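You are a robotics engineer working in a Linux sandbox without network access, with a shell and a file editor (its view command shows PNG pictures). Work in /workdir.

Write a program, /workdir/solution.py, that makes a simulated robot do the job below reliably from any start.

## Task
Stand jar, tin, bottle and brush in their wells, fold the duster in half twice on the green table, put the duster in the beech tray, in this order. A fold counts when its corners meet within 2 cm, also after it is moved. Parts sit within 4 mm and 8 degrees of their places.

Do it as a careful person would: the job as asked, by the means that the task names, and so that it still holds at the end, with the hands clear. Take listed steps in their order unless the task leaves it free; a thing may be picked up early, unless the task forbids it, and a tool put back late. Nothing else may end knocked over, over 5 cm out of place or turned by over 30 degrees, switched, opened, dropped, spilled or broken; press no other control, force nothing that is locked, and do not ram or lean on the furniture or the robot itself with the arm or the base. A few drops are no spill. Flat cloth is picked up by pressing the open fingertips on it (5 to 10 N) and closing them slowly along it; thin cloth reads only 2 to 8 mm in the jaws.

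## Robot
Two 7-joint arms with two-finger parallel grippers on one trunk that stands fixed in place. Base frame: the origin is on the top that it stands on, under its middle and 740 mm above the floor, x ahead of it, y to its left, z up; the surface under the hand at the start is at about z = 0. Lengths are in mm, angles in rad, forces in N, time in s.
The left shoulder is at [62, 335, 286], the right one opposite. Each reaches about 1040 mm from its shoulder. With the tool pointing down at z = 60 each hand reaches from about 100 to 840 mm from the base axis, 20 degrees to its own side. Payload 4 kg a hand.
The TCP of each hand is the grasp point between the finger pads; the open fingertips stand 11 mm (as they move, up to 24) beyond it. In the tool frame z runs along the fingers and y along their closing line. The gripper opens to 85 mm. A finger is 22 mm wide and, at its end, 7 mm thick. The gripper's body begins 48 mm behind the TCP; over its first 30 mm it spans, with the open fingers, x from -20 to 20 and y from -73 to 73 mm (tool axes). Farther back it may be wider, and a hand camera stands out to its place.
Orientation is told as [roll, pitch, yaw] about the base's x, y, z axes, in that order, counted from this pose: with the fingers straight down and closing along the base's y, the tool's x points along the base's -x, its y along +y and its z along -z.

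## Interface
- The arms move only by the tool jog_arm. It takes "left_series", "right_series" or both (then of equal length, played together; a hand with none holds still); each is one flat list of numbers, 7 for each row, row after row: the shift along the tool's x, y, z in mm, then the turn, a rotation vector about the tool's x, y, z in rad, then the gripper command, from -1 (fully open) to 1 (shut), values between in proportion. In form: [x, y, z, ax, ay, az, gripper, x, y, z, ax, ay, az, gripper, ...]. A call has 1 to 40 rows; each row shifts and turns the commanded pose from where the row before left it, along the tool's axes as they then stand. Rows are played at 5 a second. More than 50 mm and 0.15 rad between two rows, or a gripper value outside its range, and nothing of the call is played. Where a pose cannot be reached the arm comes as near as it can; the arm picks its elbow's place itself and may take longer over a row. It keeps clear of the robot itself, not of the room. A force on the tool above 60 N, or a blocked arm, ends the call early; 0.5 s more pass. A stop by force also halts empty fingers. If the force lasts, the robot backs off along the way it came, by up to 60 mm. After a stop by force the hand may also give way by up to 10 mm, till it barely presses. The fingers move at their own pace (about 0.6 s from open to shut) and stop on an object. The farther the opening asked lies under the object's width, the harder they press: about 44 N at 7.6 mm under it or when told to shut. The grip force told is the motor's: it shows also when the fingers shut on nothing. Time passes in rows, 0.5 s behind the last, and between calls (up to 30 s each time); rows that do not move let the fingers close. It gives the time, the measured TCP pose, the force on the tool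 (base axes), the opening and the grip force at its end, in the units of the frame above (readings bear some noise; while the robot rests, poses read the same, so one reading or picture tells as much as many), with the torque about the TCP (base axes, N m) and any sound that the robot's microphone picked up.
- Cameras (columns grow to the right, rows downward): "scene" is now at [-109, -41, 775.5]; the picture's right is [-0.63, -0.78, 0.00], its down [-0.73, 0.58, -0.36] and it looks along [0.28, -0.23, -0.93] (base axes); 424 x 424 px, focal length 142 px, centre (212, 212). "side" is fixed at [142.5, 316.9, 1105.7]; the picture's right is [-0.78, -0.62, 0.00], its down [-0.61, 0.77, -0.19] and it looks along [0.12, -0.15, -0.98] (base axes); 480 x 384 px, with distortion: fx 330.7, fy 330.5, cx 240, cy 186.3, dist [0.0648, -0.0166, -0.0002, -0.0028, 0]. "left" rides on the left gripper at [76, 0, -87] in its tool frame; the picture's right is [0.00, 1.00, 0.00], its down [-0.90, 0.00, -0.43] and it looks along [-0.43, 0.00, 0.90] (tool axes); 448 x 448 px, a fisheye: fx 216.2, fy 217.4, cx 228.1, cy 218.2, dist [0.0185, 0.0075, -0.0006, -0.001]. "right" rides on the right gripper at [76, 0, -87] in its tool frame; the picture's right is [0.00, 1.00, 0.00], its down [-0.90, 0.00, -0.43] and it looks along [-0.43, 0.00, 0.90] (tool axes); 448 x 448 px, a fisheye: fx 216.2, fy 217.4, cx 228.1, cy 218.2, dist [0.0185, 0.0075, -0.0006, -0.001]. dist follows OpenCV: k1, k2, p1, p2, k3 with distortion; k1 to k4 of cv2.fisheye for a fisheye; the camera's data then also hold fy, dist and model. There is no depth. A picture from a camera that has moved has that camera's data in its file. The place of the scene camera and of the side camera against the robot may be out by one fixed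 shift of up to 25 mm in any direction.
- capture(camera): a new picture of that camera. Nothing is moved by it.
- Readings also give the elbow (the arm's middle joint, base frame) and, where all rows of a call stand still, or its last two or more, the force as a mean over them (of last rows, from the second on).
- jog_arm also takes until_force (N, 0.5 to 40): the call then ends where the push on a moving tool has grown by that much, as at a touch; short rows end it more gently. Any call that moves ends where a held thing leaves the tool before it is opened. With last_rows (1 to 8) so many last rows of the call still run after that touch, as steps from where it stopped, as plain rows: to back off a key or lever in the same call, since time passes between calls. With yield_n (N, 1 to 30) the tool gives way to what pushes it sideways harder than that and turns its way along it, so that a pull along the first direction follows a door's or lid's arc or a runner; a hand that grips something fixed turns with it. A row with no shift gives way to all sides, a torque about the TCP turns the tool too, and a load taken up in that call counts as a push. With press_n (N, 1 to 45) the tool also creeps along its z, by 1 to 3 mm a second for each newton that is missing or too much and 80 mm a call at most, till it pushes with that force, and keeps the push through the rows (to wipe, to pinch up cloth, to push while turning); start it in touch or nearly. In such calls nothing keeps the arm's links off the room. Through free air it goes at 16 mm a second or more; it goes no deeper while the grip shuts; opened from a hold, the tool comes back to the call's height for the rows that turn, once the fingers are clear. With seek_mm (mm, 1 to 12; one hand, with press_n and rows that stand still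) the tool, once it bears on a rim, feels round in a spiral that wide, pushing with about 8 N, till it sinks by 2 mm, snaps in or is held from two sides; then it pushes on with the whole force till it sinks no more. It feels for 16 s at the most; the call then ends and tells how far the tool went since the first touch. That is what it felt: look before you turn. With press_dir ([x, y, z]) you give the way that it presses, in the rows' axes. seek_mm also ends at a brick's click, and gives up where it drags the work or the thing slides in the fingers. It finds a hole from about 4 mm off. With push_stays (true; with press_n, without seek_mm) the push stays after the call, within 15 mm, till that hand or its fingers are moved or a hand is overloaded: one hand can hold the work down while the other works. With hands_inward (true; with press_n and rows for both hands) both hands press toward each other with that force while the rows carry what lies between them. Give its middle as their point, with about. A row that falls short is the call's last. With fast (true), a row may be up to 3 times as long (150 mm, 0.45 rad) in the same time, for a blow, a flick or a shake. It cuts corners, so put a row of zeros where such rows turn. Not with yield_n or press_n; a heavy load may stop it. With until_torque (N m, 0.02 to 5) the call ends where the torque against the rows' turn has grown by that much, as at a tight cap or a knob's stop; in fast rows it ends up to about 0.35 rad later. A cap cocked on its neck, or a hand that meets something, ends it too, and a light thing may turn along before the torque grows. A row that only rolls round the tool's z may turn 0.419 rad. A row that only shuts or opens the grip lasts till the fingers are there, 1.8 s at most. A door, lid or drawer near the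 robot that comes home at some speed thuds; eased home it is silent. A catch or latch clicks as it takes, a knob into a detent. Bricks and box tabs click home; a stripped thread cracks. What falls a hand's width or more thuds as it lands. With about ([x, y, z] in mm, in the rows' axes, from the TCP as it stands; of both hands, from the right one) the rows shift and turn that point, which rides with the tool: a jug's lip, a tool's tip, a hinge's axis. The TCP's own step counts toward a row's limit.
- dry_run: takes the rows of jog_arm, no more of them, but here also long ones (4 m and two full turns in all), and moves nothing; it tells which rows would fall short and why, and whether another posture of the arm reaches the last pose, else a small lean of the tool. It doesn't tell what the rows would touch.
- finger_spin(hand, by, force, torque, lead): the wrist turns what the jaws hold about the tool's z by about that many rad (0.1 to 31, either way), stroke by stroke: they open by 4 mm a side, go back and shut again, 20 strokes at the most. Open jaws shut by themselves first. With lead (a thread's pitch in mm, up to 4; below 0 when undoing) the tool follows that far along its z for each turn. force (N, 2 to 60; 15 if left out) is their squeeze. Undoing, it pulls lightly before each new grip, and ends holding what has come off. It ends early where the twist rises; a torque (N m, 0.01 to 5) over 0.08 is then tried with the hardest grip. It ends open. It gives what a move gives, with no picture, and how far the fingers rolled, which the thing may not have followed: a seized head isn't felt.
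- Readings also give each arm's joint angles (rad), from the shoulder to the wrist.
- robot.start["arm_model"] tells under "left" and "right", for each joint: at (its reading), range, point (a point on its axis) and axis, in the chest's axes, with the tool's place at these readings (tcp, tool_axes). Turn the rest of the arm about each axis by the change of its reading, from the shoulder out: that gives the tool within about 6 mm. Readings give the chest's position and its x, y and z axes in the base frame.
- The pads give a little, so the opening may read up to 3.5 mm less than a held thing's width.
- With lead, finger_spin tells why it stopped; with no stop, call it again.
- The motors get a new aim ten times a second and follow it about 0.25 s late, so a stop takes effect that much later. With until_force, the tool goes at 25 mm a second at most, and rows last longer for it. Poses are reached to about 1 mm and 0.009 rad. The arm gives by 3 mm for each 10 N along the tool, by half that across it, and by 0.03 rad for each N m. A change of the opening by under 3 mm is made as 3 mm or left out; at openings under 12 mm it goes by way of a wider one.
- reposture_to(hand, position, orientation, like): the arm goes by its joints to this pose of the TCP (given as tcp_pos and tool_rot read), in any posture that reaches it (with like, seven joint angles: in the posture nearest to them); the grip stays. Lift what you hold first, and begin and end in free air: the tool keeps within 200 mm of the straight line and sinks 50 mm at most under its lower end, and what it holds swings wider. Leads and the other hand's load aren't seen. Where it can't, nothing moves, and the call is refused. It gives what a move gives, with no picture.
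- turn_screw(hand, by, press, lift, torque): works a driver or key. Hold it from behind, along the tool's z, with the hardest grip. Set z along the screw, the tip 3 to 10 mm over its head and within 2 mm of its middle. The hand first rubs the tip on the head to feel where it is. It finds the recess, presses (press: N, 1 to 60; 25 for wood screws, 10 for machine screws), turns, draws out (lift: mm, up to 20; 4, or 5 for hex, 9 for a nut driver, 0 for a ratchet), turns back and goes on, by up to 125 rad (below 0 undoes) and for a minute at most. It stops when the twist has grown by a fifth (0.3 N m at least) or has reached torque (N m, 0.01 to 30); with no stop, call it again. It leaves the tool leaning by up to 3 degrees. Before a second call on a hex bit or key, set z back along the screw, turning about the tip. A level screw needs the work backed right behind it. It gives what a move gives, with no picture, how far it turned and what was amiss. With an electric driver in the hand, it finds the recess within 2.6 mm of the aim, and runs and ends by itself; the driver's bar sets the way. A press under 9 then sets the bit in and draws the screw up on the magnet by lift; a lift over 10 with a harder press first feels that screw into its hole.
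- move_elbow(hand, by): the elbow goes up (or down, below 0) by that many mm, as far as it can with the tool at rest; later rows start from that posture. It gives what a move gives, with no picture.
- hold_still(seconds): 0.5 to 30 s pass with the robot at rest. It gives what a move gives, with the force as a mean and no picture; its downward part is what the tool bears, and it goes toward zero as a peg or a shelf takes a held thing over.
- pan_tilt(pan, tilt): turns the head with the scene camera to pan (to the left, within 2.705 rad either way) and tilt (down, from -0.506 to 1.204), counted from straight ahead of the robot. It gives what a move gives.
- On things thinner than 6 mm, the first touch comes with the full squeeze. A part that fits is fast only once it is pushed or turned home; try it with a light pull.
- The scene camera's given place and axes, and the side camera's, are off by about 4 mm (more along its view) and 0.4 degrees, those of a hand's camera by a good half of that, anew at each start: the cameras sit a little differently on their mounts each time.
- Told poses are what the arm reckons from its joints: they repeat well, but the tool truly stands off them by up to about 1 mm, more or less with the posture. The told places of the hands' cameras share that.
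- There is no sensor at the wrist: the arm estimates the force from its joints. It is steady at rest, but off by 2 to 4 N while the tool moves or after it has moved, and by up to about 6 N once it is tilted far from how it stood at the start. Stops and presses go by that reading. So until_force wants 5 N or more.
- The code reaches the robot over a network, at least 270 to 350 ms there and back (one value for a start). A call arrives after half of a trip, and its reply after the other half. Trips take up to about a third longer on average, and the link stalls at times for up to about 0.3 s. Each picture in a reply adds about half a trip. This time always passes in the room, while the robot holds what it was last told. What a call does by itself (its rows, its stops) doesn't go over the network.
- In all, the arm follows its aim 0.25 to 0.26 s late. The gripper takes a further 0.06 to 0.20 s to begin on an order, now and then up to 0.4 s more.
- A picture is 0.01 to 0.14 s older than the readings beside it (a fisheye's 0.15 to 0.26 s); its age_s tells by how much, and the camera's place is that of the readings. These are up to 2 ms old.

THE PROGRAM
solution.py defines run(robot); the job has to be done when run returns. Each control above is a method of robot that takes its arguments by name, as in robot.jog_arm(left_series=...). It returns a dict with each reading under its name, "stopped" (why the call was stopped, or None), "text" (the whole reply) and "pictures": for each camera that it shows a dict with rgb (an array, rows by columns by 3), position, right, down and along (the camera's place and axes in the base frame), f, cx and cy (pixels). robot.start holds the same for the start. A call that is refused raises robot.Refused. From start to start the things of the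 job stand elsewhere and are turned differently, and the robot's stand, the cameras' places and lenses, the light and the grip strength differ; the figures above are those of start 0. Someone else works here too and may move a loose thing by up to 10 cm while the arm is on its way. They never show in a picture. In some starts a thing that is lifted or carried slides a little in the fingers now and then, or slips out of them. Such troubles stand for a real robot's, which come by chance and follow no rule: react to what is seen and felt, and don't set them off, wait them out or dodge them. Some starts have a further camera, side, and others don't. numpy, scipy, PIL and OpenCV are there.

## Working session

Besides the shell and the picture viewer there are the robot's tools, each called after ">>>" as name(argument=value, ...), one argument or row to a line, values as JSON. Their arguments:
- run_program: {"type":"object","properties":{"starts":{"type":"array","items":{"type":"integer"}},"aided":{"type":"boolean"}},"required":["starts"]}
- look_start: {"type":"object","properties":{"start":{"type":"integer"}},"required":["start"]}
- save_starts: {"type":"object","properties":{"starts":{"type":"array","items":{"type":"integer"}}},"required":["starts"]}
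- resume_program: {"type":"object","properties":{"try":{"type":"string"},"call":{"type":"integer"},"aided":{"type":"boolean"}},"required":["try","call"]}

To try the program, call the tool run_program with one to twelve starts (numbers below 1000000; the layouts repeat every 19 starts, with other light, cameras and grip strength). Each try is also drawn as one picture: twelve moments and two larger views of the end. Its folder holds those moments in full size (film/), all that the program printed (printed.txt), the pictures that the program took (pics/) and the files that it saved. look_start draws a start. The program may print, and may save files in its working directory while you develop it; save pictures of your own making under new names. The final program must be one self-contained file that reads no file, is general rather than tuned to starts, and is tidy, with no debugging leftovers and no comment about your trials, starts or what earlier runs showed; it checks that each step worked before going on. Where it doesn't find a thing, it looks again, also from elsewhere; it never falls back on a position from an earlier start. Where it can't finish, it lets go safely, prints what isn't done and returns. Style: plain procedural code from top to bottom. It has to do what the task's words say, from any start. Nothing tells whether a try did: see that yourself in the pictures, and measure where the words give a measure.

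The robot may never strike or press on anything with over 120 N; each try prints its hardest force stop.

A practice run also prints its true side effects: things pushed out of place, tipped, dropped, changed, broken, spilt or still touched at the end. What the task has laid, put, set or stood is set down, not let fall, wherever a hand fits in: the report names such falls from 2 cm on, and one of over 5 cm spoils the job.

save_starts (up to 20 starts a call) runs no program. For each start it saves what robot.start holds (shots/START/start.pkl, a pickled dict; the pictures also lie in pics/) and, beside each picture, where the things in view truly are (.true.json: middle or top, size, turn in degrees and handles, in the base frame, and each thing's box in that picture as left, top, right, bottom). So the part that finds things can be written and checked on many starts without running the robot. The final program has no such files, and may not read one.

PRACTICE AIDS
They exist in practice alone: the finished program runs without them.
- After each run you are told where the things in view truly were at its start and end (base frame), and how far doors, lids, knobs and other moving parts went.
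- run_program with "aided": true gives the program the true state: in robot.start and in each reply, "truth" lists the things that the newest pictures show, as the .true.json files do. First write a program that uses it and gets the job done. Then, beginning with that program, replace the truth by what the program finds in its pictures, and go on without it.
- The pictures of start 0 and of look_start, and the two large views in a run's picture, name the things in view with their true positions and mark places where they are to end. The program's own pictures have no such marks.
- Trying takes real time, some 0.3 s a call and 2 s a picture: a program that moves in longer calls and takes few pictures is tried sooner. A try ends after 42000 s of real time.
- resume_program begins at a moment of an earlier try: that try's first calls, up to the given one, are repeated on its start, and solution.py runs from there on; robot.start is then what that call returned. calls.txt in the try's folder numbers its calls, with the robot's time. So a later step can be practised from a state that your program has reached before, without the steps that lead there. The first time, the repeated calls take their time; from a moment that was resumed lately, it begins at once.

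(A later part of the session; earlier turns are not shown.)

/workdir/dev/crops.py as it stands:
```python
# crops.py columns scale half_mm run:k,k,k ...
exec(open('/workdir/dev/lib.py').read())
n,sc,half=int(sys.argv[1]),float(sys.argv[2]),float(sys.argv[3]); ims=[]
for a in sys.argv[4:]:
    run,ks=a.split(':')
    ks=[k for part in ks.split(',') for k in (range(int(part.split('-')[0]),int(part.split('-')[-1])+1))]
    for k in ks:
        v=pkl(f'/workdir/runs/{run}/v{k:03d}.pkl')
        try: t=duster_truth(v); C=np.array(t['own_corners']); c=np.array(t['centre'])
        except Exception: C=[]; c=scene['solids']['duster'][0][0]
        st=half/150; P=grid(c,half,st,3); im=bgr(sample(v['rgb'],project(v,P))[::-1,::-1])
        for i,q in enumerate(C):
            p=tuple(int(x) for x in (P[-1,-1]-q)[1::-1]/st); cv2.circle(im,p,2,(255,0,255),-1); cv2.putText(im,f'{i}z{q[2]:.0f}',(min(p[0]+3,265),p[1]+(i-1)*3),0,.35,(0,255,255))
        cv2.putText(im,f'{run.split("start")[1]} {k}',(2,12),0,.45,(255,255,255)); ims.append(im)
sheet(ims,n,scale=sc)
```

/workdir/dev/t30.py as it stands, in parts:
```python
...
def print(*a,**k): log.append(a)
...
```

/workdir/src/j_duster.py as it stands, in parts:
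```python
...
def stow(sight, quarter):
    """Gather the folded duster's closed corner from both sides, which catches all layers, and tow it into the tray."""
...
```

>>> run_program(
  starts=[57,58,59,60,62,63,65,66,67,68,69,72],
  aided=true,
)

```text
start 57: the program ran to its end; ended at 973 s after 268 calls; force stops 0; side effects: none; picture: runs/129_start57/film.png
truly, at the start (base frame, mm): oak holder middle [177.0, 73.0, 14.0], turned -39.0 degrees; beeswax jar middle [340.0, -3.0, 27.0], turned 108.0 degrees; polish tin middle [149.0, -131.0, 43.0], turned -45.0 degrees; oil bottle middle [254.0, -228.0, 15.0], turned -135.0 degrees; stubby brush middle [270.0, -52.0, 53.0], turned 97.0 degrees; duster middle [434.0, 460.0, 25.0], its own corners [[389.0, 485.0, 1.0], [495.0, 543.0, 7.0], [527.0, 482.0, 1.0], [379.0, 440.0, 1.0]], 17% lying open; green table top [88.0, 138.0, 0.0], turned 45.0 degrees; beech tray top [647.0, 341.0, 4.0], turned 63.0 degrees; polish board middle [230.0, -117.0, 4.0], turned 45.0 degrees; beech tray middle [647.0, 341.0, 13.0], turned 63.0 degrees
truly, at the end (base frame, mm): oak holder middle [177.0, 73.0, 14.0], turned -39.0 degrees; beeswax jar middle [340.0, -3.0, 27.0], turned 108.0 degrees; polish tin middle [149.0, -131.0, 43.0], turned -45.0 degrees; oil bottle middle [254.0, -228.0, 15.0], turned -135.0 degrees; stubby brush middle [270.0, -52.0, 53.0], turned 97.0 degrees; duster middle [387.0, 202.0, 8.0], its own corners [[330.0, 388.0, 5.0], [357.0, 242.0, 11.0], [537.0, 69.0, 20.0], [361.0, 293.0, 1.0]], 39% lying open; green table top [88.0, 138.0, 0.0], turned 45.0 degrees; beech tray top [647.0, 341.0, 4.0], turned 63.0 degrees
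! F278 F349 h40 F477 h53 F653 h68 cap

start 58: the program ran to its end; ended at 964 s after 256 calls; force stops 0; side effects: none; picture: runs/129_start58/film.png
truly, at the start (base frame, mm): oak holder middle [326.0, -272.0, 14.0], turned 83.0 degrees; beeswax jar middle [436.0, -104.0, 27.0], turned -14.0 degrees; polish tin middle [444.0, -311.0, 43.0], turned -168.0 degrees; oil bottle middle [575.0, -343.0, 15.0], turned 86.0 degrees; stubby brush middle [504.0, -205.0, 53.0], turned -139.0 degrees; duster middle [265.0, 373.0, 24.0], its own corners [[215.0, 388.0, 1.0], [294.0, 465.0, 8.0], [338.0, 424.0, 1.0], [242.0, 317.0, 30.0]], 18% lying open; green table top [215.0, -190.0, 0.0], turned 90.0 degrees; beech tray top [463.0, 300.0, 4.0], turned 99.0 degrees; beech tray middle [463.0, 300.0, 13.0], turned 99.0 degrees; polish board middle [479.0, -272.0, 4.0], turned 86.0 degrees
truly, at the end (base frame, mm): oak holder middle [326.0, -272.0, 14.0], turned 83.0 degrees; beeswax jar middle [436.0, -141.0, 27.0], turned -17.0 degrees; polish tin middle [444.0, -311.0, 43.0], turned -168.0 degrees; oil bottle middle [575.0, -343.0, 15.0], turned 86.0 degrees; stubby brush middle [504.0, -206.0, 53.0], turned -139.0 degrees; duster middle [325.0, -1.0, 10.0], its own corners [[387.0, 91.0, 1.0], [359.0, -1.0, 1.0], [134.0, 69.0, 6.0], [343.0, -157.0, 1.0]], 41% lying open; green table top [215.0, -190.0, 0.0], turned 90.0 degrees; beech tray top [463.0, 300.0, 4.0], turned 99.0 degrees; beech tray middle [463.0, 300.0, 13.0], turned 99.0 degrees
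! cap

start 59: the program ran to its end; ended at 1000 s after 256 calls; force stops 0; side effects: none; picture: runs/129_start59/film.png
truly, at the start (base frame, mm): oak holder middle [260.0, 61.0, 14.0], turned -51.0 degrees; beeswax jar middle [456.0, 116.0, 35.0], turned -144.0 degrees; polish tin middle [418.0, -67.0, 43.0], turned -46.0 degrees; oil bottle middle [546.0, -15.0, 15.0], turned -92.0 degrees; stubby brush middle [468.0, 34.0, 53.0], turned 96.0 degrees; duster middle [151.0, 599.0, 26.0], its own corners [[111.0, 634.0, 1.0], [185.0, 680.0, 4.0], [239.0, 646.0, 1.0], [103.0, 579.0, 35.0]], 15% lying open; green table top [165.0, 110.0, 0.0], turned 90.0 degrees; beech tray top [426.0, 533.0, 4.0], turned 80.0 degrees; polish board middle [445.0, 30.0, 4.0], turned 90.0 degrees; beech tray middle [426.0, 533.0, 13.0], turned 80.0 degrees
truly, at the end (base frame, mm): oak holder middle [260.0, 61.0, 14.0], turned -51.0 degrees; beeswax jar middle [456.0, 117.0, 35.0], turned -144.0 degrees; polish tin middle [418.0, -67.0, 43.0], turned -46.0 degrees; oil bottle middle [558.0, 216.0, 15.0], turned 86.0 degrees; stubby brush middle [443.0, 82.0, 19.0], turned -147.0 degrees; duster middle [407.0, -315.0, 3.0], its own corners [[519.0, -463.0, 22.0], [565.0, -173.0, 1.0], [252.0, -164.0, 1.0], [272.0, -456.0, 1.0]], 91% lying open; green table top [165.0, 110.0, 0.0], turned 90.0 degrees; beech tray top [427.0, 536.0, 4.0], turned 80.0 degrees
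! F457 h7 q13 t45 u45 noroom cap

start 60: the program ran to its end; ended at 1039 s after 285 calls; force stops 0; side effects: none; picture: runs/129_start60/film.png
truly, at the start (base frame, mm): oak holder middle [223.0, 172.0, 14.0], turned 42.0 degrees; beeswax jar middle [377.0, 208.0, 35.0], turned 90.0 degrees; polish tin middle [500.0, 174.0, 19.0], turned 90.0 degrees; oil bottle middle [436.0, 102.0, 50.0], turned -179.0 degrees; stubby brush middle [427.0, 220.0, 53.0], turned -1.0 degrees; duster middle [172.0, 727.0, 26.0], its own corners [[128.0, 743.0, 1.0], [206.0, 823.0, 6.0], [237.0, 785.0, 1.0], [128.0, 663.0, 1.0]], 18% lying open; green table top [115.0, 210.0, 0.0], turned 90.0 degrees; beech tray top [375.0, 719.0, 4.0], turned 107.0 degrees; polish board middle [395.0, 130.0, 4.0], turned 90.0 degrees; beech tray middle [375.0, 719.0, 13.0], turned 107.0 degrees
truly, at the end (base frame, mm): oak holder middle [223.0, 172.0, 14.0], turned 42.0 degrees; beeswax jar middle [377.0, 208.0, 35.0], turned 90.0 degrees; polish tin middle [500.0, 343.0, 19.0], turned -90.0 degrees; oil bottle middle [486.0, 270.0, 15.0], turned -85.0 degrees; stubby brush middle [300.0, 567.0, 11.0], turned 13.0 degrees; duster middle [385.0, 735.0, 14.0], its own corners [[336.0, 646.0, 13.0], [341.0, 648.0, 13.0], [350.0, 625.0, 8.0], [334.0, 651.0, 7.0]], 25% lying open; green table top [115.0, 210.0, 0.0], turned 90.0 degrees; beech tray top [378.0, 723.0, 4.0], turned 107.0 degrees; beech tray middle [378.0, 723.0, 13.0], turned 107.0 degrees
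! F389 h27 F685 h25 F821 h24 q15 t31 noroom cap

start 62: the program ran to its end; ended at 967 s after 249 calls; force stops 0; side effects: none; picture: runs/129_start62/film.png
truly, at the start (base frame, mm): oak holder middle [272.0, 97.0, 14.0], turned 70.0 degrees; beeswax jar middle [467.0, 270.0, 27.0], turned 82.0 degrees; polish tin middle [341.0, 59.0, 19.0], turned 87.0 degrees; oil bottle middle [479.0, 38.0, 50.0], turned 8.0 degrees; stubby brush middle [469.0, 143.0, 53.0], turned 90.0 degrees; duster middle [217.0, 718.0, 23.0], its own corners [[170.0, 733.0, 5.0], [241.0, 806.0, 3.0], [288.0, 789.0, 1.0], [250.0, 594.0, 14.0]], 23% lying open; green table top [165.0, 210.0, 0.0], turned 90.0 degrees; beech tray top [390.0, 714.0, 4.0], turned 89.0 degrees; polish board middle [441.0, 125.0, 4.0], turned 90.0 degrees; beech tray middle [390.0, 714.0, 13.0], turned 89.0 degrees
truly, at the end (base frame, mm): oak holder middle [272.0, 97.0, 14.0], turned 70.0 degrees; beeswax jar middle [467.0, 270.0, 27.0], turned 82.0 degrees; polish tin middle [341.0, 59.0, 19.0], turned 87.0 degrees; oil bottle middle [479.0, 38.0, 50.0], turned 8.0 degrees; stubby brush middle [469.0, 143.0, 53.0], turned 90.0 degrees; duster middle [287.0, -235.0, 7.0], its own corners [[257.0, -434.0, 10.0], [292.0, -191.0, 1.0], [332.0, -191.0, 29.0], [436.0, -281.0, 2.0]], 45% lying open; green table top [165.0, 210.0, 0.0], turned 90.0 degrees; beech tray top [390.0, 714.0, 4.0], turned 89.0 degrees
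! F557 h50 cap

start 63: the program ran to its end; ended at 986 s after 254 calls; force stops 0; side effects: none; picture: runs/129_start63/film.png
truly, at the start (base frame, mm): oak holder middle [306.0, 8.0, 14.0], turned -84.0 degrees; beeswax jar middle [452.0, 95.0, 27.0], turned -3.0 degrees; polish tin middle [463.0, -228.0, 19.0], turned -10.0 degrees; oil bottle middle [521.0, -117.0, 50.0], turned -102.0 degrees; stubby brush middle [481.0, -17.0, 53.0], turned 133.0 degrees; duster middle [209.0, 551.0, 21.0], its own corners [[153.0, 575.0, 1.0], [214.0, 639.0, 5.0], [295.0, 611.0, 2.0], [244.0, 396.0, 11.0]], 27% lying open; green table top [215.0, 10.0, 0.0], turned 90.0 degrees; beech tray top [439.0, 595.0, 4.0], turned 90.0 degrees; polish board middle [481.0, -70.0, 4.0], turned 84.0 degrees; beech tray middle [439.0, 595.0, 13.0], turned 90.0 degrees
truly, at the end (base frame, mm): oak holder middle [306.0, 8.0, 14.0], turned -84.0 degrees; beeswax jar middle [452.0, 95.0, 27.0], turned -3.0 degrees; polish tin middle [463.0, -228.0, 19.0], turned -10.0 degrees; oil bottle middle [521.0, -117.0, 50.0], turned -102.0 degrees; stubby brush middle [481.0, -17.0, 53.0], turned 133.0 degrees; duster middle [377.0, -321.0, 15.0], its own corners [[457.0, -308.0, 6.0], [249.0, -263.0, 12.0], [456.0, -281.0, 22.0], [487.0, -322.0, 4.0]], 26% lying open; green table top [215.0, 10.0, 0.0], turned 90.0 degrees; beech tray top [439.0, 595.0, 4.0], turned 90.0 degrees
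! cap

start 65: the program ran to its end; ended at 962 s after 252 calls; force stops 0; side effects: none; picture: runs/129_start65/film.png
truly, at the start (base frame, mm): oak holder middle [203.0, 170.0, 14.0], turned 65.0 degrees; beeswax jar middle [406.0, 208.0, 35.0], turned -64.0 degrees; polish tin middle [369.0, 100.0, 43.0], turned 90.0 degrees; oil bottle middle [363.0, 35.0, 50.0], turned -103.0 degrees; stubby brush middle [385.0, 292.0, 45.0], turned 93.0 degrees; duster middle [136.0, 725.0, 23.0], its own corners [[92.0, 717.0, 1.0], [103.0, 818.0, 1.0], [136.0, 776.0, 1.0], [128.0, 603.0, 1.0]], 17% lying open; green table top [115.0, 210.0, 0.0], turned 90.0 degrees; beech tray top [362.0, 788.0, 4.0], turned 83.0 degrees; polish board middle [395.0, 130.0, 4.0], turned 90.0 degrees; beech tray middle [362.0, 788.0, 13.0], turned 83.0 degrees
truly, at the end (base frame, mm): oak holder middle [203.0, 170.0, 14.0], turned 65.0 degrees; beeswax jar middle [406.0, 208.0, 35.0], turned -64.0 degrees; polish tin middle [369.0, 100.0, 43.0], turned 90.0 degrees; oil bottle middle [363.0, 35.0, 50.0], turned -103.0 degrees; stubby brush middle [385.0, 292.0, 45.0], turned 93.0 degrees; duster middle [213.0, -71.0, 8.0], its own corners [[163.0, -273.0, 15.0], [220.0, 6.0, 14.0], [347.0, 34.0, 30.0], [297.0, -37.0, 26.0]], 37% lying open; green table top [115.0, 210.0, 0.0], turned 90.0 degrees; beech tray top [362.0, 788.0, 4.0], turned 83.0 degrees
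! F316 h34 F455 h43 F599 h31 cap

start 66: the program ran to its end; ended at 1001 s after 260 calls; force stops 0; side effects: none; picture: runs/129_start66/film.png
truly, at the start (base frame, mm): oak holder middle [246.0, 18.0, 14.0], turned 58.0 degrees; beeswax jar middle [361.0, -27.0, 35.0], turned 114.0 degrees; polish tin middle [276.0, -83.0, 43.0], turned -31.0 degrees; oil bottle middle [410.0, -137.0, 15.0], turned -135.0 degrees; stubby brush middle [435.0, -33.0, 53.0], turned -133.0 degrees; duster middle [640.0, 600.0, 24.0], its own corners [[613.0, 649.0, 6.0], [717.0, 640.0, 4.0], [720.0, 562.0, 1.0], [525.0, 562.0, 11.0]], 20% lying open; green table top [230.0, 209.0, 0.0], turned 45.0 degrees; beech tray top [736.0, 378.0, 4.0], turned 44.0 degrees; polish board middle [371.0, -46.0, 4.0], turned 45.0 degrees; beech tray middle [736.0, 378.0, 13.0], turned 44.0 degrees
truly, at the end (base frame, mm): oak holder middle [246.0, 18.0, 14.0], turned 58.0 degrees; beeswax jar middle [361.0, -27.0, 35.0], turned 114.0 degrees; polish tin middle [276.0, -83.0, 43.0], turned -31.0 degrees; oil bottle middle [410.0, -137.0, 15.0], turned -135.0 degrees; stubby brush middle [435.0, -33.0, 53.0], turned -133.0 degrees; duster middle [428.0, 275.0, 7.0], its own corners [[308.0, 239.0, 3.0], [438.0, 137.0, 1.0], [560.0, 173.0, 1.0], [485.0, 349.0, 1.0]], 48% lying open; green table top [230.0, 209.0, 0.0], turned 45.0 degrees; beech tray top [736.0, 378.0, 4.0], turned 44.0 degrees; polish board middle [371.0, -46.0, 4.0], turned 45.0 degrees
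! F459 h29 F649 h22 x89 cap

start 67: the program ran to its end; ended at 1069 s after 288 calls; force stops 0; side effects: none; picture: runs/129_start67/film.png
truly, at the start (base frame, mm): oak holder middle [293.0, 153.0, 14.0], turned -73.0 degrees; beeswax jar middle [402.0, 289.0, 27.0], turned 87.0 degrees; polish tin middle [470.0, 110.0, 43.0], turned -38.0 degrees; oil bottle middle [433.0, 44.0, 50.0], turned -130.0 degrees; stubby brush middle [466.0, 185.0, 53.0], turned -175.0 degrees; duster middle [189.0, 670.0, 23.0], its own corners [[146.0, 665.0, 1.0], [183.0, 769.0, 8.0], [246.0, 734.0, 1.0], [150.0, 624.0, 1.0]], 16% lying open; green table top [165.0, 210.0, 0.0], turned 90.0 degrees; beech tray top [425.0, 692.0, 4.0], turned 76.0 degrees; beech tray middle [425.0, 692.0, 13.0], turned 76.0 degrees; polish board middle [444.0, 139.0, 4.0], turned 87.0 degrees
truly, at the end (base frame, mm): oak holder middle [293.0, 153.0, 14.0], turned -73.0 degrees; beeswax jar middle [402.0, 289.0, 27.0], turned 87.0 degrees; polish tin middle [470.0, 110.0, 43.0], turned -38.0 degrees; oil bottle middle [433.0, 44.0, 50.0], turned -130.0 degrees; stubby brush middle [466.0, 185.0, 53.0], turned -175.0 degrees; duster middle [408.0, -112.0, 7.0], its own corners [[298.0, -93.0, 4.0], [299.0, -100.0, 3.0], [339.0, -27.0, 1.0], [371.0, -33.0, 1.0]], 30% lying open; green table top [165.0, 210.0, 0.0], turned 90.0 degrees; beech tray top [425.0, 692.0, 4.0], turned 76.0 degrees; polish board middle [444.0, 139.0, 4.0], turned 87.0 degrees
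! F366 h26 F490 h42 F923 h17 x98 cap

start 68: the program ran to its end; ended at 1010 s after 259 calls; force stops 0; side effects: none; picture: runs/129_start68/film.png
truly, at the start (base frame, mm): oak holder middle [202.0, 147.0, 14.0], turned -98.0 degrees; beeswax jar middle [367.0, 343.0, 27.0], turned -50.0 degrees; polish tin middle [367.0, 101.0, 43.0], turned 75.0 degrees; oil bottle middle [447.0, 40.0, 15.0], turned -172.0 degrees; stubby brush middle [394.0, 178.0, 53.0], turned -104.0 degrees; duster middle [140.0, 775.0, 23.0], its own corners [[94.0, 778.0, 1.0], [145.0, 854.0, 5.0], [211.0, 844.0, 2.0], [98.0, 695.0, 4.0]], 17% lying open; green table top [115.0, 260.0, 0.0], turned 90.0 degrees; beech tray top [399.0, 795.0, 4.0], turned 92.0 degrees; polish board middle [389.0, 184.0, 4.0], turned 94.0 degrees
truly, at the end (base frame, mm): oak holder middle [202.0, 147.0, 14.0], turned -98.0 degrees; beeswax jar middle [367.0, 343.0, 27.0], turned -50.0 degrees; polish tin middle [367.0, 101.0, 43.0], turned 75.0 degrees; oil bottle middle [447.0, 40.0, 15.0], turned -172.0 degrees; stubby brush middle [394.0, 178.0, 53.0], turned -104.0 degrees; duster middle [390.0, -160.0, 2.0], its own corners [[537.0, -1.0, 1.0], [262.0, -44.0, 12.0], [248.0, -328.0, 4.0], [532.0, -298.0, 8.0]], 95% lying open; green table top [115.0, 260.0, 0.0], turned 90.0 degrees; beech tray top [399.0, 795.0, 4.0], turned 92.0 degrees
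! F527 h47 F825 x195 cap

start 69: the program ran to its end; ended at 1014 s after 276 calls; force stops 0; side effects: none; picture: runs/129_start69/film.png
truly, at the start (base frame, mm): oak holder middle [233.0, 132.0, 14.0], turned 81.0 degrees; beeswax jar middle [413.0, 156.0, 35.0], turned 146.0 degrees; polish tin middle [396.0, 82.0, 43.0], turned 174.0 degrees; oil bottle middle [308.0, 25.0, 15.0], turned -71.0 degrees; stubby brush middle [362.0, 297.0, 45.0], turned 8.0 degrees; duster middle [92.0, 748.0, 24.0], its own corners [[40.0, 763.0, 1.0], [105.0, 825.0, 9.0], [152.0, 817.0, 1.0], [60.0, 645.0, 12.0]], 20% lying open; green table top [115.0, 210.0, 0.0], turned 90.0 degrees; beech tray top [386.0, 747.0, 4.0], turned 86.0 degrees; polish board middle [380.0, 149.0, 4.0], turned 99.0 degrees; beech tray middle [386.0, 747.0, 13.0], turned 86.0 degrees
truly, at the end (base frame, mm): oak holder middle [233.0, 132.0, 14.0], turned 81.0 degrees; beeswax jar middle [413.0, 156.0, 35.0], turned 146.0 degrees; polish tin middle [396.0, 82.0, 43.0], turned 174.0 degrees; oil bottle middle [308.0, 25.0, 15.0], turned -71.0 degrees; stubby brush middle [362.0, 297.0, 45.0], turned 8.0 degrees; duster middle [343.0, -173.0, 3.0], its own corners [[509.0, -33.0, 1.0], [218.0, -9.0, 3.0], [174.0, -308.0, 8.0], [487.0, -322.0, 1.0]], 92% lying open; green table top [115.0, 210.0, 0.0], turned 90.0 degrees; beech tray top [386.0, 747.0, 4.0], turned 86.0 degrees
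! F366 h36 F492 h13 q30 s28 s29 cap

start 72: the program ran to its end; ended at 998 s after 258 calls; force stops 0; side effects: none; picture: runs/129_start72/film.png
truly, at the start (base frame, mm): oak holder middle [134.0, 60.0, 14.0], turned -60.0 degrees; beeswax jar middle [304.0, -90.0, 35.0], turned 16.0 degrees; polish tin middle [141.0, -168.0, 43.0], turned -113.0 degrees; oil bottle middle [277.0, -203.0, 15.0], turned 44.0 degrees; stubby brush middle [358.0, -14.0, 45.0], turned -95.0 degrees; duster middle [507.0, 472.0, 26.0], its own corners [[464.0, 505.0, 1.0], [573.0, 539.0, 9.0], [604.0, 497.0, 1.0], [409.0, 470.0, 1.0]], 18% lying open; green table top [88.0, 138.0, 0.0], turned 45.0 degrees; beech tray top [637.0, 301.0, 4.0], turned 42.0 degrees; polish board middle [231.0, -119.0, 4.0], turned 43.0 degrees; beech tray middle [637.0, 301.0, 13.0], turned 42.0 degrees
truly, at the end (base frame, mm): oak holder middle [134.0, 60.0, 14.0], turned -60.0 degrees; beeswax jar middle [304.0, -90.0, 35.0], turned 16.0 degrees; polish tin middle [141.0, -168.0, 43.0], turned -113.0 degrees; oil bottle middle [277.0, -203.0, 15.0], turned 44.0 degrees; stubby brush middle [352.0, -76.0, 12.0], turned -2.0 degrees; duster middle [406.0, 272.0, 9.0], its own corners [[366.0, 166.0, 1.0], [324.0, 375.0, 1.0], [414.0, 437.0, 11.0], [562.0, 189.0, 15.0]], 54% lying open; green table top [88.0, 138.0, 0.0], turned 45.0 degrees; beech tray top [637.0, 301.0, 4.0], turned 42.0 degrees
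! F331 h25 F863 h33 cap
```

```bash
cd /workdir; python3 - <<'E'
import json,glob,numpy as np
for f in sorted(glob.glob('/workdir/runs/129_*/stow.jsonl')):
    for l in open(f):
        D=json.loads(l); F=D['f']
        print(f[23:25],F['V'],'L',F['L'],'ledge',round(F['ledge'],1),'edge',round(F['edge'],1),'half',F['C'],'cost',round(F['cost'],1),'v',F['v'])
        for G in F['G']: print('     G',G)
        for E in D['states']: print('     ',E['tag'],E['v'],E['C'],E['area'],E.get('V',''))
        if 'tow' in D: print('     tow',D['tow'])
        if 'C' in D: print('     x',D['v'])
E
for d in runs/129_*; do echo -n "${d:14}: "; grep "^sight" $d/log.txt | awk '{printf "%s:%s ", substr($2,2), $5}'; echo; done
```

```text
59 {'c': 4.0, 'tilt': 0.4, 'W': 48.0} L 8.0 ledge 1.4 edge -0.2 half [[7, -156, 7], [10, 157, 1], [3, 160, 1], [3, -152, 10]] cost 3.8 v 20
     G {'C': [[-7, -124, 6], [8, 137, 1], [3, 138, 1], [-8, -120, 9]], 'open': [4.8, 3.9], 'tilt': 0.2929519616802839, 'lower': 52, 'upper': 54}
      q 24 [[3, 2, 9], [-1, 5, 2], [-1, -4, 1], [-1, -3, 12]] 0.268 
      t 30 [[-1, 10, 14], [4, -1, 6], [8, -24, 6], [-11, 16, 16]] 0.236 
      u 33 [[-1, 10, 14], [4, -1, 6], [8, -24, 6], [-11, 16, 16]] 0.235 {'W': 59, 'bite': 12, 'hit': True}
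     tow {'h': 85.0, 'cost': 4.851972602199032, 'lifted': [3.9], 'n': 46}
60 {'c': 4.0, 'tilt': 0.55, 'W': 48.0} L 8.0 ledge 2.3 edge -1.5 half [[1, 156, 3], [12, 134, 7], [10, -161, 1], [15, -160, 1]] cost 2.6 v 28
     G {'C': [[-1, 134, 3], [11, 112, 7], [5, -140, 1], [10, -140, 1]], 'open': [4.0, 4.0], 'tilt': 0.5550290820585401, 'lower': 43, 'upper': 42}
      q 32 [[4, -1, 4], [-3, -4, 6], [0, 10, 2], [-2, -5, 1]] 0.271 
      t 38 [[-1, -5, 13], [-5, -2, 13], [11, 17, 8], [-5, -9, 7]] 0.246 
     tow {'h': 60.0, 'cost': 4.225899156414723, 'lifted': [4.8], 'n': 32}
66 {'c': 6.5, 'tilt': 0.4, 'W': 48.0} L 8.0 ledge 2.3 edge -1.6 half [[5, -160, 1], [9, 147, 12], [10, 166, 1], [-6, -146, 1]] cost 1.3 v 21
     G {'C': [[2, -139, 2], [13, 127, 12], [15, 148, 1], [-2, -138, 1]], 'open': [3.1, 3.6], 'tilt': 0.29297699591710064, 'lower': 39, 'upper': 28}
     x 25
67 {'c': 1.5, 'tilt': 0.4, 'W': 48.0} L 13.0 ledge 0.6 edge 0.8 half [[3, 160, 1], [10, -154, 1], [7, -159, 4], [0, 147, 12]] cost 5.1 v 31
     G {'C': [[-6, 135, 1], [15, -146, 1], [4, -137, 3], [-9, 116, 13]], 'open': [2.4, 4.8], 'tilt': 0.4029521781576954, 'lower': 33, 'upper': 53}
     x 35
69 {'c': 1.5, 'tilt': 0.55, 'W': 38.0} L 8.0 ledge 5.6 edge 0.7 half [[3, -161, 1], [12, -152, 3], [5, 156, 4], [5, 154, 1]] cost 3.1 v 20
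     G {'C': [[1, -138, 1], [12, -132, 3], [0, 137, 4], [-1, 137, 1]], 'open': [2.8, 2.0], 'tilt': 0.5529033072419904, 'lower': 40, 'upper': 39}
      q 24 [[6, 2, 1], [-11, 17, 1], [0, -11, 5], [5, -8, 1]] 0.261 
      s 27 [[3, 1, 6], [-13, 13, 1], [3, -8, 8], [6, -7, 2]] 0.263 {'W': 54, 'bite': 20, 'lean': 0.0}
      s 30 [[2, 0, 7], [-13, 14, 1], [3, -7, 7], [7, -7, 3]] 0.264 {'W': 48, 'bite': 20, 'lean': 0.0}
57: 011:0.17 012:0.39 014:0.56 015:0.93 016:0.89 017:0.52 018:0.53 019:0.93 020:0.51 021:0.51 022:0.91 023:0.91 024:0.49 025:0.49 026:0.48 027:0.54 028:0.54 029:0.40 
58: 012:0.19 014:0.27 016:0.26 017:0.28 018:0.29 019:0.48 021:0.40 023:0.39 025:0.33 027:0.33 028:0.33 030:0.21 031:0.35 032:0.41 
59: 012:0.16 014:0.25 015:0.42 017:0.65 018:0.97 019:0.99 020:0.52 024:0.27 030:0.24 033:0.24 036:0.23 037:0.54 038:0.38 039:0.77 040:0.92 
60: 012:0.19 014:0.29 015:0.52 016:0.45 017:0.98 018:0.54 019:0.54 021:0.44 022:0.45 023:0.37 024:0.97 025:0.51 026:0.51 027:0.93 028:0.51 032:0.27 038:0.25 041:0.25 
62: 012:0.24 013:0.25 014:0.43 015:0.43 016:0.44 017:0.43 018:0.43 019:0.50 020:0.94 021:0.49 022:0.50 023:0.51 024:0.44 025:0.46 027:0.46 028:0.45 029:0.47 
63: 013:0.26 014:0.28 015:0.27 016:0.27 018:0.42 019:0.42 020:0.63 022:0.36 023:0.39 024:0.35 025:0.35 026:0.35 028:0.27 
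65: 012:0.16 013:0.38 014:0.53 015:0.93 016:0.52 017:0.52 018:0.95 019:0.50 020:0.51 021:0.93 022:0.51 023:0.51 024:0.48 025:0.78 026:0.42 027:0.38 029:0.38 
66: 011:0.21 012:0.47 013:0.71 014:0.70 015:0.58 016:0.96 017:0.51 018:0.51 019:0.88 020:0.98 021:0.52 025:0.30 026:0.31 027:0.47 028:0.54 029:0.49 
67: 012:0.16 013:0.38 014:0.65 015:0.95 016:0.98 018:0.52 019:0.52 020:0.94 021:0.49 022:0.50 023:0.45 024:0.42 025:0.39 027:0.57 028:0.82 029:0.97 031:0.51 035:0.31 036:0.31 
68: 012:0.16 013:0.38 014:0.44 015:0.70 016:0.77 017:0.75 018:0.94 019:0.54 020:0.54 021:0.45 022:0.45 023:0.45 024:0.72 025:0.53 026:0.53 027:0.70 028:0.96 
69: 012:0.21 013:0.33 014:0.32 015:0.48 016:0.85 017:0.54 018:0.54 019:0.90 020:0.51 024:0.26 027:0.26 030:0.26 033:0.27 034:0.43 035:0.40 036:0.86 037:0.90 039:0.94 
72: 011:0.18 013:0.37 014:0.84 015:0.94 016:0.51 017:0.51 018:0.46 019:0.71 020:0.86 021:0.74 022:0.71 023:0.86 025:0.87 026:0.51 027:0.51 028:0.55 
```

```bash
cd /workdir; cat > dev/halves.py <<'E'
import json,glob,sys,os,numpy as np
for run in sys.argv[1:]:
  for f in sorted(glob.glob(f'/workdir/runs/{run}_*/rec.jsonl')):
    R=[json.loads(l) for l in open(f)]; lf=f.replace('rec.jsonl','ledge.jsonl'); L=dict(json.loads(l) for l in open(lf)) if os.path.exists(lf) else {}
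    for a,r in zip(R,R[1:]):
        if a['stage']=='flat' and r['stage']==1 and r['C'] and r['m']:
            m=r['m']; p=a['m']; C=np.array(r['C']); C0=np.array(a['C']); way=np.array(p['way']); inw=np.array(m['inward']); al=np.array([-inw[1],inw[0],0])
            # which corners were on the trailing (upper) side
            import pickle
            P=np.c_[-(C-m['hem'])@inw,(C-m['hem'])@al,C[:,2]].round().astype(int)
            s=''
            for sg in (-1,1):
                I=[i for i in range(4) if np.sign(P[i,1])==sg]; I.sort(key=lambda i:P[i,2])
                s+=' | '+' '.join(f'{i}:({P[i,0]},{abs(P[i,1])},z{P[i,2]})' for i in I)
            print(f.split('/')[3][9:],'v%d'%r['v'],'L',L.get(a['v']),'sg',p.get('sign'),'d',p['drag'],'dbt %.0f'%p.get('doubt',-1),s,'dep',np.round(m['depths']).astype(int),'hem',np.round(m['hems']).astype(int))
E
python3 dev/halves.py 129; echo; python3 dev/halves.py 128
```

```text
57 v17 L 13.0 sg -1 d 150.0 dbt 5  | 0:(-44,169,z1) 1:(-7,152,z1) | 2:(-6,159,z1) 3:(-8,145,z1) dep [137 137 134] hem [24 27 26]
57 v20 L 8.0 sg 1 d 150.0 dbt 7  | 3:(-15,155,z2) 0:(-11,159,z4) | 2:(-12,161,z1) 1:(-37,114,z2) dep [138 131 129] hem [25 31 25]
57 v24 L 13.0 sg -1 d 150.0 dbt 7  | 2:(18,139,z1) 3:(0,105,z3) | 0:(-15,154,z1) 1:(-54,99,z13) dep [113 125 136] hem [48 37 26]
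59 v20 L 8.0 sg -1 d 150.0 dbt 2  | 0:(-7,156,z7) 3:(-4,152,z10) | 1:(-9,157,z1) 2:(-3,160,z1) dep [134 133 136] hem [26 26 26]
60 v18 L 8.0 sg 1 d 150.0 dbt 4  | 2:(-8,160,z1) 3:(-34,155,z4) | 1:(-9,154,z1) 0:(-32,156,z2) dep [147 141 130] hem [25 28 23]
60 v25 L 8.0 sg 1 d 150.0 dbt 5  | 3:(-15,159,z1) 2:(-13,156,z2) | 0:(0,157,z4) 1:(-25,157,z5) dep [128 126 120] hem [28 36 36]
60 v28 L 8.0 sg 1 d 150.0 dbt 6  | 2:(-10,161,z1) 3:(-15,160,z1) | 0:(-1,156,z3) 1:(-12,134,z7) dep [136 131 125] hem [23 30 27]
62 v21 L 13.0 sg 1 d 150.0 dbt 5  | 2:(8,154,z1) 3:(-13,109,z3) | 0:(-12,150,z2) 1:(-20,161,z3) dep [115 124 136] hem [39 33 23]
65 v16 L 8.0 sg 1 d 150.0 dbt 7  | 1:(7,147,z1) 0:(-6,165,z3) | 3:(-24,134,z3) 2:(-21,168,z8) dep [124 129 130] hem [34 29 21]
65 v19 L 8.0 sg 1 d 150.0 dbt 3  | 1:(-10,156,z1) 0:(-9,154,z2) | 3:(-34,135,z2) 2:(2,156,z7) dep [133 125 123] hem [26 33 35]
65 v22 L 8.0 sg -1 d 150.0 dbt 8  | 1:(-16,156,z6) 2:(13,146,z6) | 3:(-43,146,z3) 0:(-14,154,z9) dep [117 125 134] hem [45 37 25]
66 v17 L 8.0 sg 1 d 150.0 dbt 4  | 3:(-15,159,z2) 0:(-9,156,z3) | 2:(9,156,z2) 1:(-15,142,z12) dep [134 125 119] hem [27 32 39]
66 v21 L 8.0 sg -1 d 150.0 dbt 2  | 0:(-5,160,z1) 3:(5,146,z1) | 2:(-10,166,z1) 1:(-9,147,z12) dep [125 130 136] hem [30 27 26]
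67 v18 L 13.0 sg 1 d 150.0 dbt 1  | 2:(-17,165,z4) 3:(-2,145,z13) | 0:(-11,168,z7) 1:(-14,145,z7) dep [119 119 124] hem [37 38 32]
67 v21 L 8.0 sg 1 d 150.0 dbt 7  | 1:(-15,159,z1) 0:(-6,160,z2) | 2:(-2,157,z4) 3:(-22,120,z5) dep [126 127 121] hem [26 30 29]
67 v31 L 13.0 sg 1 d 150.0 dbt 6  | 1:(-10,154,z1) 2:(-7,159,z4) | 0:(-3,160,z1) 3:(0,147,z12) dep [135 134 132] hem [22 26 24]
68 v19 L 13.0 sg -1 d 150.0 dbt 3  | 3:(-33,154,z1) 2:(-59,162,z10) | 0:(10,156,z12) 1:(-28,135,z27) dep [143 130 114] hem [22 41 51]
69 v17 L 13.0 sg 1 d 150.0 dbt 2  | 0:(-10,169,z1) 1:(-39,147,z2) | 3:(-8,147,z1) 2:(-37,166,z3) dep [140 138 137] hem [23 27 23]
69 v20 L 8.0 sg 1 d 150.0 dbt 4  | 0:(-3,161,z1) 1:(-12,152,z3) | 3:(-5,154,z1) 2:(-5,156,z4) dep [127 128 133] hem [28 28 26]
72 v16 L 8.0 sg 1 d 150.0 dbt 5  | 1:(-4,154,z2) 2:(-14,158,z2) | 3:(-23,141,z4) 0:(-5,159,z5) dep [133 135 135] hem [22 26 23]
72 v26 L 13.0 sg -1 d 150.0 dbt 9  | 1:(12,145,z1) 2:(-16,161,z3) | 0:(-19,167,z1) 3:(-26,142,z16) dep [107 116 128] hem [47 40 28]

39 v50 L None sg 1 d 150.0 dbt 3  | 1:(2,149,z1) 2:(-4,159,z7) | 0:(-9,164,z1) 3:(-7,153,z7) dep [121 129 135] hem [29 28 26]
40 v36 L None sg 1 d 150.0 dbt 2  | 1:(-12,159,z1) 0:(-6,159,z5) | 2:(1,157,z1) 3:(-4,150,z3) dep [133 129 125] hem [24 29 30]
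40 v54 L None sg 1 d 150.0 dbt 6  | 0:(-12,158,z1) 1:(-4,158,z4) | 3:(-11,158,z1) 2:(-3,157,z6) dep [135 132 135] hem [23 28 24]
41 v49 L None sg 1 d 150.0 dbt 3  | 0:(-11,159,z1) 1:(-9,155,z2) | 3:(-11,157,z1) 2:(-7,160,z5) dep [134 132 136] hem [25 30 25]
41 v65 L None sg 1 d 150.0 dbt 5  | 1:(-8,158,z1) 0:(-3,160,z7) | 2:(-17,159,z2) 3:(-9,148,z14) dep [134 125 130] hem [24 27 24]
42 v46 L None sg -1 d 150.0 dbt 4  | 2:(-4,159,z1) 1:(-10,148,z14) | 3:(-8,157,z1) 0:(-1,156,z3) dep [136 131 135] hem [24 25 22]
42 v51 L None sg 1 d 150.0 dbt 9  | 1:(-2,152,z1) 2:(0,157,z4) | 0:(-13,162,z1) 3:(-10,155,z2) dep [134 133 134] hem [25 25 25]
43 v49 L None sg 1 d 150.0 dbt 2  | 2:(-5,159,z1) 3:(-2,156,z2) | 1:(-4,156,z7) 0:(1,156,z10) dep [134 131 134] hem [26 26 24]
46 v37 L None sg 1 d 150.0 dbt 3  | 0:(-6,158,z1) 1:(-2,156,z3) | 2:(-2,156,z1) 3:(-16,160,z1) dep [131 132 134] hem [25 28 24]
46 v55 L None sg 1 d 150.0 dbt 2  | 2:(-9,163,z1) 3:(-8,149,z18) | 1:(-25,140,z8) 0:(3,153,z12) dep [134 133 132] hem [21 25 24]
48 v32 L None sg 1 d 150.0 dbt 5  | 0:(-6,163,z1) 1:(-14,151,z1) | 3:(-25,131,z3) 2:(-14,162,z4) dep [134 131 132] hem [24 28 25]
48 v40 L None sg 1 d 150.0 dbt 3  | 1:(-6,151,z2) 2:(-19,160,z5) | 3:(-28,138,z10) 0:(-1,153,z20) dep [135 134 133] hem [26 27 26]
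48 v46 L None sg 1 d 150.0 dbt 3  | 3:(-16,132,z3) 0:(-5,161,z5) | 1:(-3,155,z1) 2:(0,160,z1) dep [134 134 134] hem [24 25 24]
51 v46 L None sg -1 d 150.0 dbt 6  | 0:(-8,156,z1) 3:(-6,154,z2) | 1:(-19,158,z1) 2:(-6,159,z1) dep [135 132 134] hem [25 27 25]
51 v58 L None sg -1 d 150.0 dbt 3  | 3:(-12,157,z1) 0:(-9,159,z9) | 2:(-8,159,z1) 1:(-15,151,z3) dep [135 130 130] hem [26 29 26]
52 v52 L None sg -1 d 150.0 dbt 6  | 2:(-7,161,z1) 3:(-2,151,z15) | 0:(-3,161,z1) 1:(-46,118,z6) dep [132 133 131] hem [26 26 25]
54 v41 L None sg 1 d 110.0 dbt 5  | 3:(-9,156,z2) 2:(-13,162,z3) | 1:(-4,152,z4) 0:(-1,157,z6) dep [137 132 132] hem [24 27 25]
54 v47 L None sg 1 d 110.0 dbt 5  | 0:(-11,165,z1) 3:(-1,151,z1) | 1:(-17,137,z1) 2:(-4,157,z8) dep [134 134 131] hem [21 27 24]
55 v37 L None sg 1 d 150.0 dbt 6  | 0:(-6,162,z1) 3:(-11,156,z1) | 2:(-12,157,z1) 1:(-2,151,z2) dep [135 135 133] hem [23 26 23]
55 v52 L None sg 1 d 150.0 dbt 9  | 1:(-8,152,z8) 0:(-7,156,z10) | 2:(-11,161,z1) 3:(-13,131,z2) dep [135 132 135] hem [24 28 23]
```

```bash
cd /workdir; grep -h -E "^(gathered|laid|tow) " runs/129_start59/log.txt runs/129_start60/log.txt runs/128_*/log.txt | cut -c1-110; grep -o '"tag": "q", "v": [0-9]*\|"call": [0-9]*' runs/129_start59/stow.jsonl runs/129_start60/stow.jsonl | tr '\n' ' '; python3 dev/crops.py 4 1.2 130 129_start59:24,30 129_start60:32,38 129_start66:21,25 129_start67:31,35 2>&1 | tail -3
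```

```text
tow 4.85
gathered (-190,-11,-13) (-185,-12,-19) (-187,-3,-19) (-185,-6,-9) 3.9
laid (-189,-7,-2) (-193,4,-10) (-197,27,-10) (-178,-14,-0) 3.6
tow 4.23
gathered (-193,7,-14) (-185,8,-12) (-189,-4,-16) (-186,11,-17) 4.8
laid (-183,3,-2) (-180,1,-2) (-196,-18,-6) (-180,8,-8) 4.0
tow 1.01
gathered (-192,9,-10) (-182,18,-16) (-180,3,-16) (-186,-3,-13) 4.0
laid (-187,12,-1) (-179,21,-9) (-184,8,-11) (-176,-3,-6) 4.0
tow 4.08
gathered (-191,-6,-17) (-187,-26,-17) (-186,-24,-18) (-179,-8,-18) 4.1
laid (-189,1,-11) (-186,-31,-9) (-184,-30,-11) (-175,51,9) 3.6
tow 2.84
gathered (-191,-11,-15) (-192,-10,-14) (-189,6,-12) (-186,-13,-16) 4.1
laid (-185,-29,-11) (-181,-35,-4) (-188,26,-4) (-184,-17,-10) 3.6
tow 3.24
gathered (-187,-4,-10) (-182,-9,-10) (-173,2,-15) (-177,-18,-15) 6.0
laid (-189,-41,-3) (-181,-44,-2) (-183,-32,-10) (-168,-58,-10) 3.6
tow 2.55
gathered (-186,-24,-15) (-185,-29,-13) (-191,-6,-15) (-186,-3,-16) 4.3
laid (-186,1,-4) (-182,-8,-1) (-183,7,-1) (-187,27,-10) 4.3
tow 2.44
gathered (-181,14,-16) (-185,5,-17) (-190,-5,-14) (-182,15,-14) 3.8
laid (-186,16,-7) (-194,7,-9) (-187,4,-1) (-183,22,-6) 3.5
tow 3.13
gathered (-195,-38,-10) (-189,-15,-16) (-185,-4,-16) (-165,-17,-8) 3.2
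laid (-198,-26,4) (-202,15,-5) (-197,28,-4) (-159,-2,1) 2.9
tow 2.56
gathered (-184,-9,-5) (-184,-16,-8) (-187,-14,-16) (-183,5,-14) 3.6
laid (-184,-7,4) (-188,-12,-3) (-191,-7,-11) (-190,15,0) 3.2
runs/129_start59/stow.jsonl:"call": 134 runs/129_start59/stow.jsonl:"tag": "q", "v": 24 runs/129_start59/stow.jsonl:"call": 154 runs/129_start59/stow.jsonl:"call": 174 runs/129_start59/stow.jsonl:"call": 184 runs/129_start60/stow.jsonl:"call": 240 runs/129_start60/stow.jsonl:"tag": "q", "v": 32 runs/129_start60/stow.jsonl:"call": 258 runs/129_start60/stow.jsonl:"call": 278 
```

View /workdir/out/t.png

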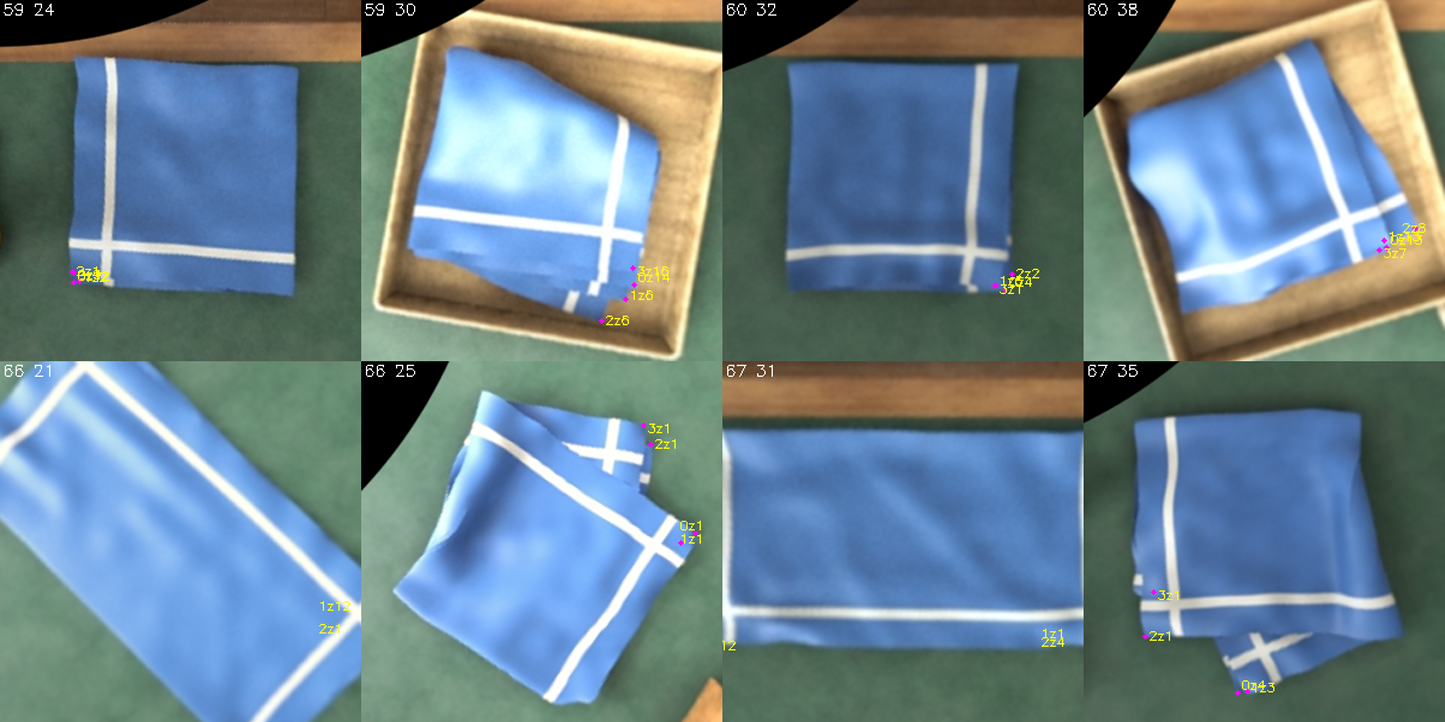

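```bash
cd /workdir; grep -h -A8 "^second plan\|^sight v021" runs/129_start66/log.txt | tail -9 | cut -c1-170; grep -h -A12 "^sight v031" runs/129_start67/log.txt | tail -8| cut -c1-170; grep -h "held thing\|^carry" runs/129_start6[67]/log.txt | cut -c1-120; cat dev/enq.py; grep -n "def variant" -A8 dev/*.py | head -12; sed -n 32,45p dev/xf.py
```

```text
sight v021 t=712 area 0.52 whole True [(1.02, [373.0, 150.0]), (1.02, [554.0, 347.0]), (0.95, [489.0, 407.0])]
   true [[586.0, 349.0, 1.0], [375.0, 126.0, 12.0], [361.0, 113.0, 1.0], [584.0, 332.0, 1.0]] 0.52 gaps [307, 326, 22, 17, 294, 313]
half [124.6 130.  135.6] [30.4 27.  26.2] [[162.1999969482422, 160.39999389648438], [163.3000030517578, 157.10000610351562]] [[4.9, -2.7], [5.0, -3.0]]
pair 1.33 129 [[377.0, 327.0, 0.0], [470.0, 239.0, 0.0]] -> [[397.0, 293.0, 11.0], [323.0, 187.0, 11.0]] [-0.82  0.57  0.  ]
pressed {'left': -2.0, 'right': -2.0} [11.2, 8.7]
lifted [3.6, 3.1]
sight v025 t=784 area 0.30 whole True [(1.02, [426.0, 129.0]), (0.77, [491.0, 160.0])]
   true [[434.0, 98.0, 1.0], [427.0, 108.0, 1.0], [498.0, 130.0, 1.0], [512.0, 135.0, 1.0]] 0.3 gaps [12, 72, 74, 86, 89, 15]
sight v026 t=788 area 0.31 whole True [(1.02, [425.0, 128.0]), (0.77, [491.0, 159.0]), (0.76, [498.0, 252.0])]
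pair 5.07 134 [[389.0, -178.0, 0.0], [523.0, -179.0, 0.0]] -> [[480.0, -33.0, 11.0], [480.0, -167.0, 11.0]] [ 1. -0.  0.]
pressed {'left': -2.0, 'right': -2.0} [4.4, 9.4]
lifted [2.4, 4.8]
sight v035 t=1066 area 0.31 whole True [(1.02, [363.0, -48.0]), (0.76, [329.0, -111.0])]
   true [[298.0, -93.0, 4.0], [299.0, -100.0, 3.0], [339.0, -27.0, 1.0], [371.0, -33.0, 1.0]] 0.3 gaps [7, 78, 83, 95, 98, 33]
sight v036 t=1069 area 0.31 whole True [(1.02, [362.0, -47.0]), (0.76, [328.0, -110.0])]
   true [[298.0, -93.0, 4.0], [299.0, -100.0, 3.0], [339.0, -27.0, 1.0], [371.0, -33.0, 1.0]] 0.3 gaps [7, 78, 83, 95, 98, 33]
! F366 h26 F490 h42 F923 h17 x98 cap
import sys,os,glob
for f in glob.glob('/workdir/dev/q/*'): os.remove(f)
for i,a in enumerate(sys.argv[1:]): open(f'/workdir/dev/q/{i:02d}','w').write('dict('+a+')')
dev/xf.py:57:def variant():
dev/xf.py-58-    for f in sorted(os.listdir('/workdir/dev/q')):
dev/xf.py-59-        try: os.rename('/workdir/dev/q/'+f,'/workdir/dev/taken_'+f)
dev/xf.py-60-        except OSError: continue
dev/xf.py-61-        v=eval(open('/workdir/dev/taken_'+f).read()); os.remove('/workdir/dev/taken_'+f); print('! variant',v); return v
dev/xf.py-62-    return {}
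dev/xf.py-63-def state_of(robot,stage):
dev/xf.py-64-    t=robot.start['time_s']
dev/xf.py-65-    for f in sorted(__import__('glob').glob('/workdir/runs/*/rec.jsonl')):
def diag(tag,out,origin=None,look=False):
    if look: capture('scene')
    C=true_corners(); m=C.mean(0)*[1,1,0] if origin is None else origin*[1,1,0]; a=across(out)
    print('!',tag,' '.join(f'({(c-m)@out:.0f},{(c-m)@a:.0f},z{c[2]:.0f})' for c in C),max(gaps()))
def settle(s,curve,lean=0.,depth=3.,width=84.,release=50.,marks=(),inset=0.,top=200.,lead=.3,pace=20):
    q=quarter_of(s); out=q['closed'] if q else arm['out']; arm['out']=out
    p=straddle_point(s,out)-out*inset
    c,hand,spin,take=min(straddling(p,out),key=lambda o:o[0]+norm(lean_of(o[3][1])))
    pinch({hand:take},width,depth,4.); f=angle_of(out)+spin
    up=np.array([(-15,60),(-60,120),(-110,top-25),(curve[0][0],top)],float)
    carry({hand:holding(hand,at_height(p+out*up[:,:1],up[:,1]),f,out*lean*np.array([.4,.8,1,1])[:,None])},20); diag(f'air {arm["lifted"]}',out,tips_of(pose_of(hand)),True); shot('air',hand,tips_of(pose_of(hand))-UP*70-out*40,130,4)
    st=np.array(curve,float); path=holding(hand,at_height(p+out*st[:,:1],st[:,1]),f,out*np.linspace(lean,max(lean,lead),len(st))[:,None]); last=0
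    for k in [*marks,len(st)]:
        carry({hand:(path[0][last:k],path[1][last:k])},pace); last=k
```

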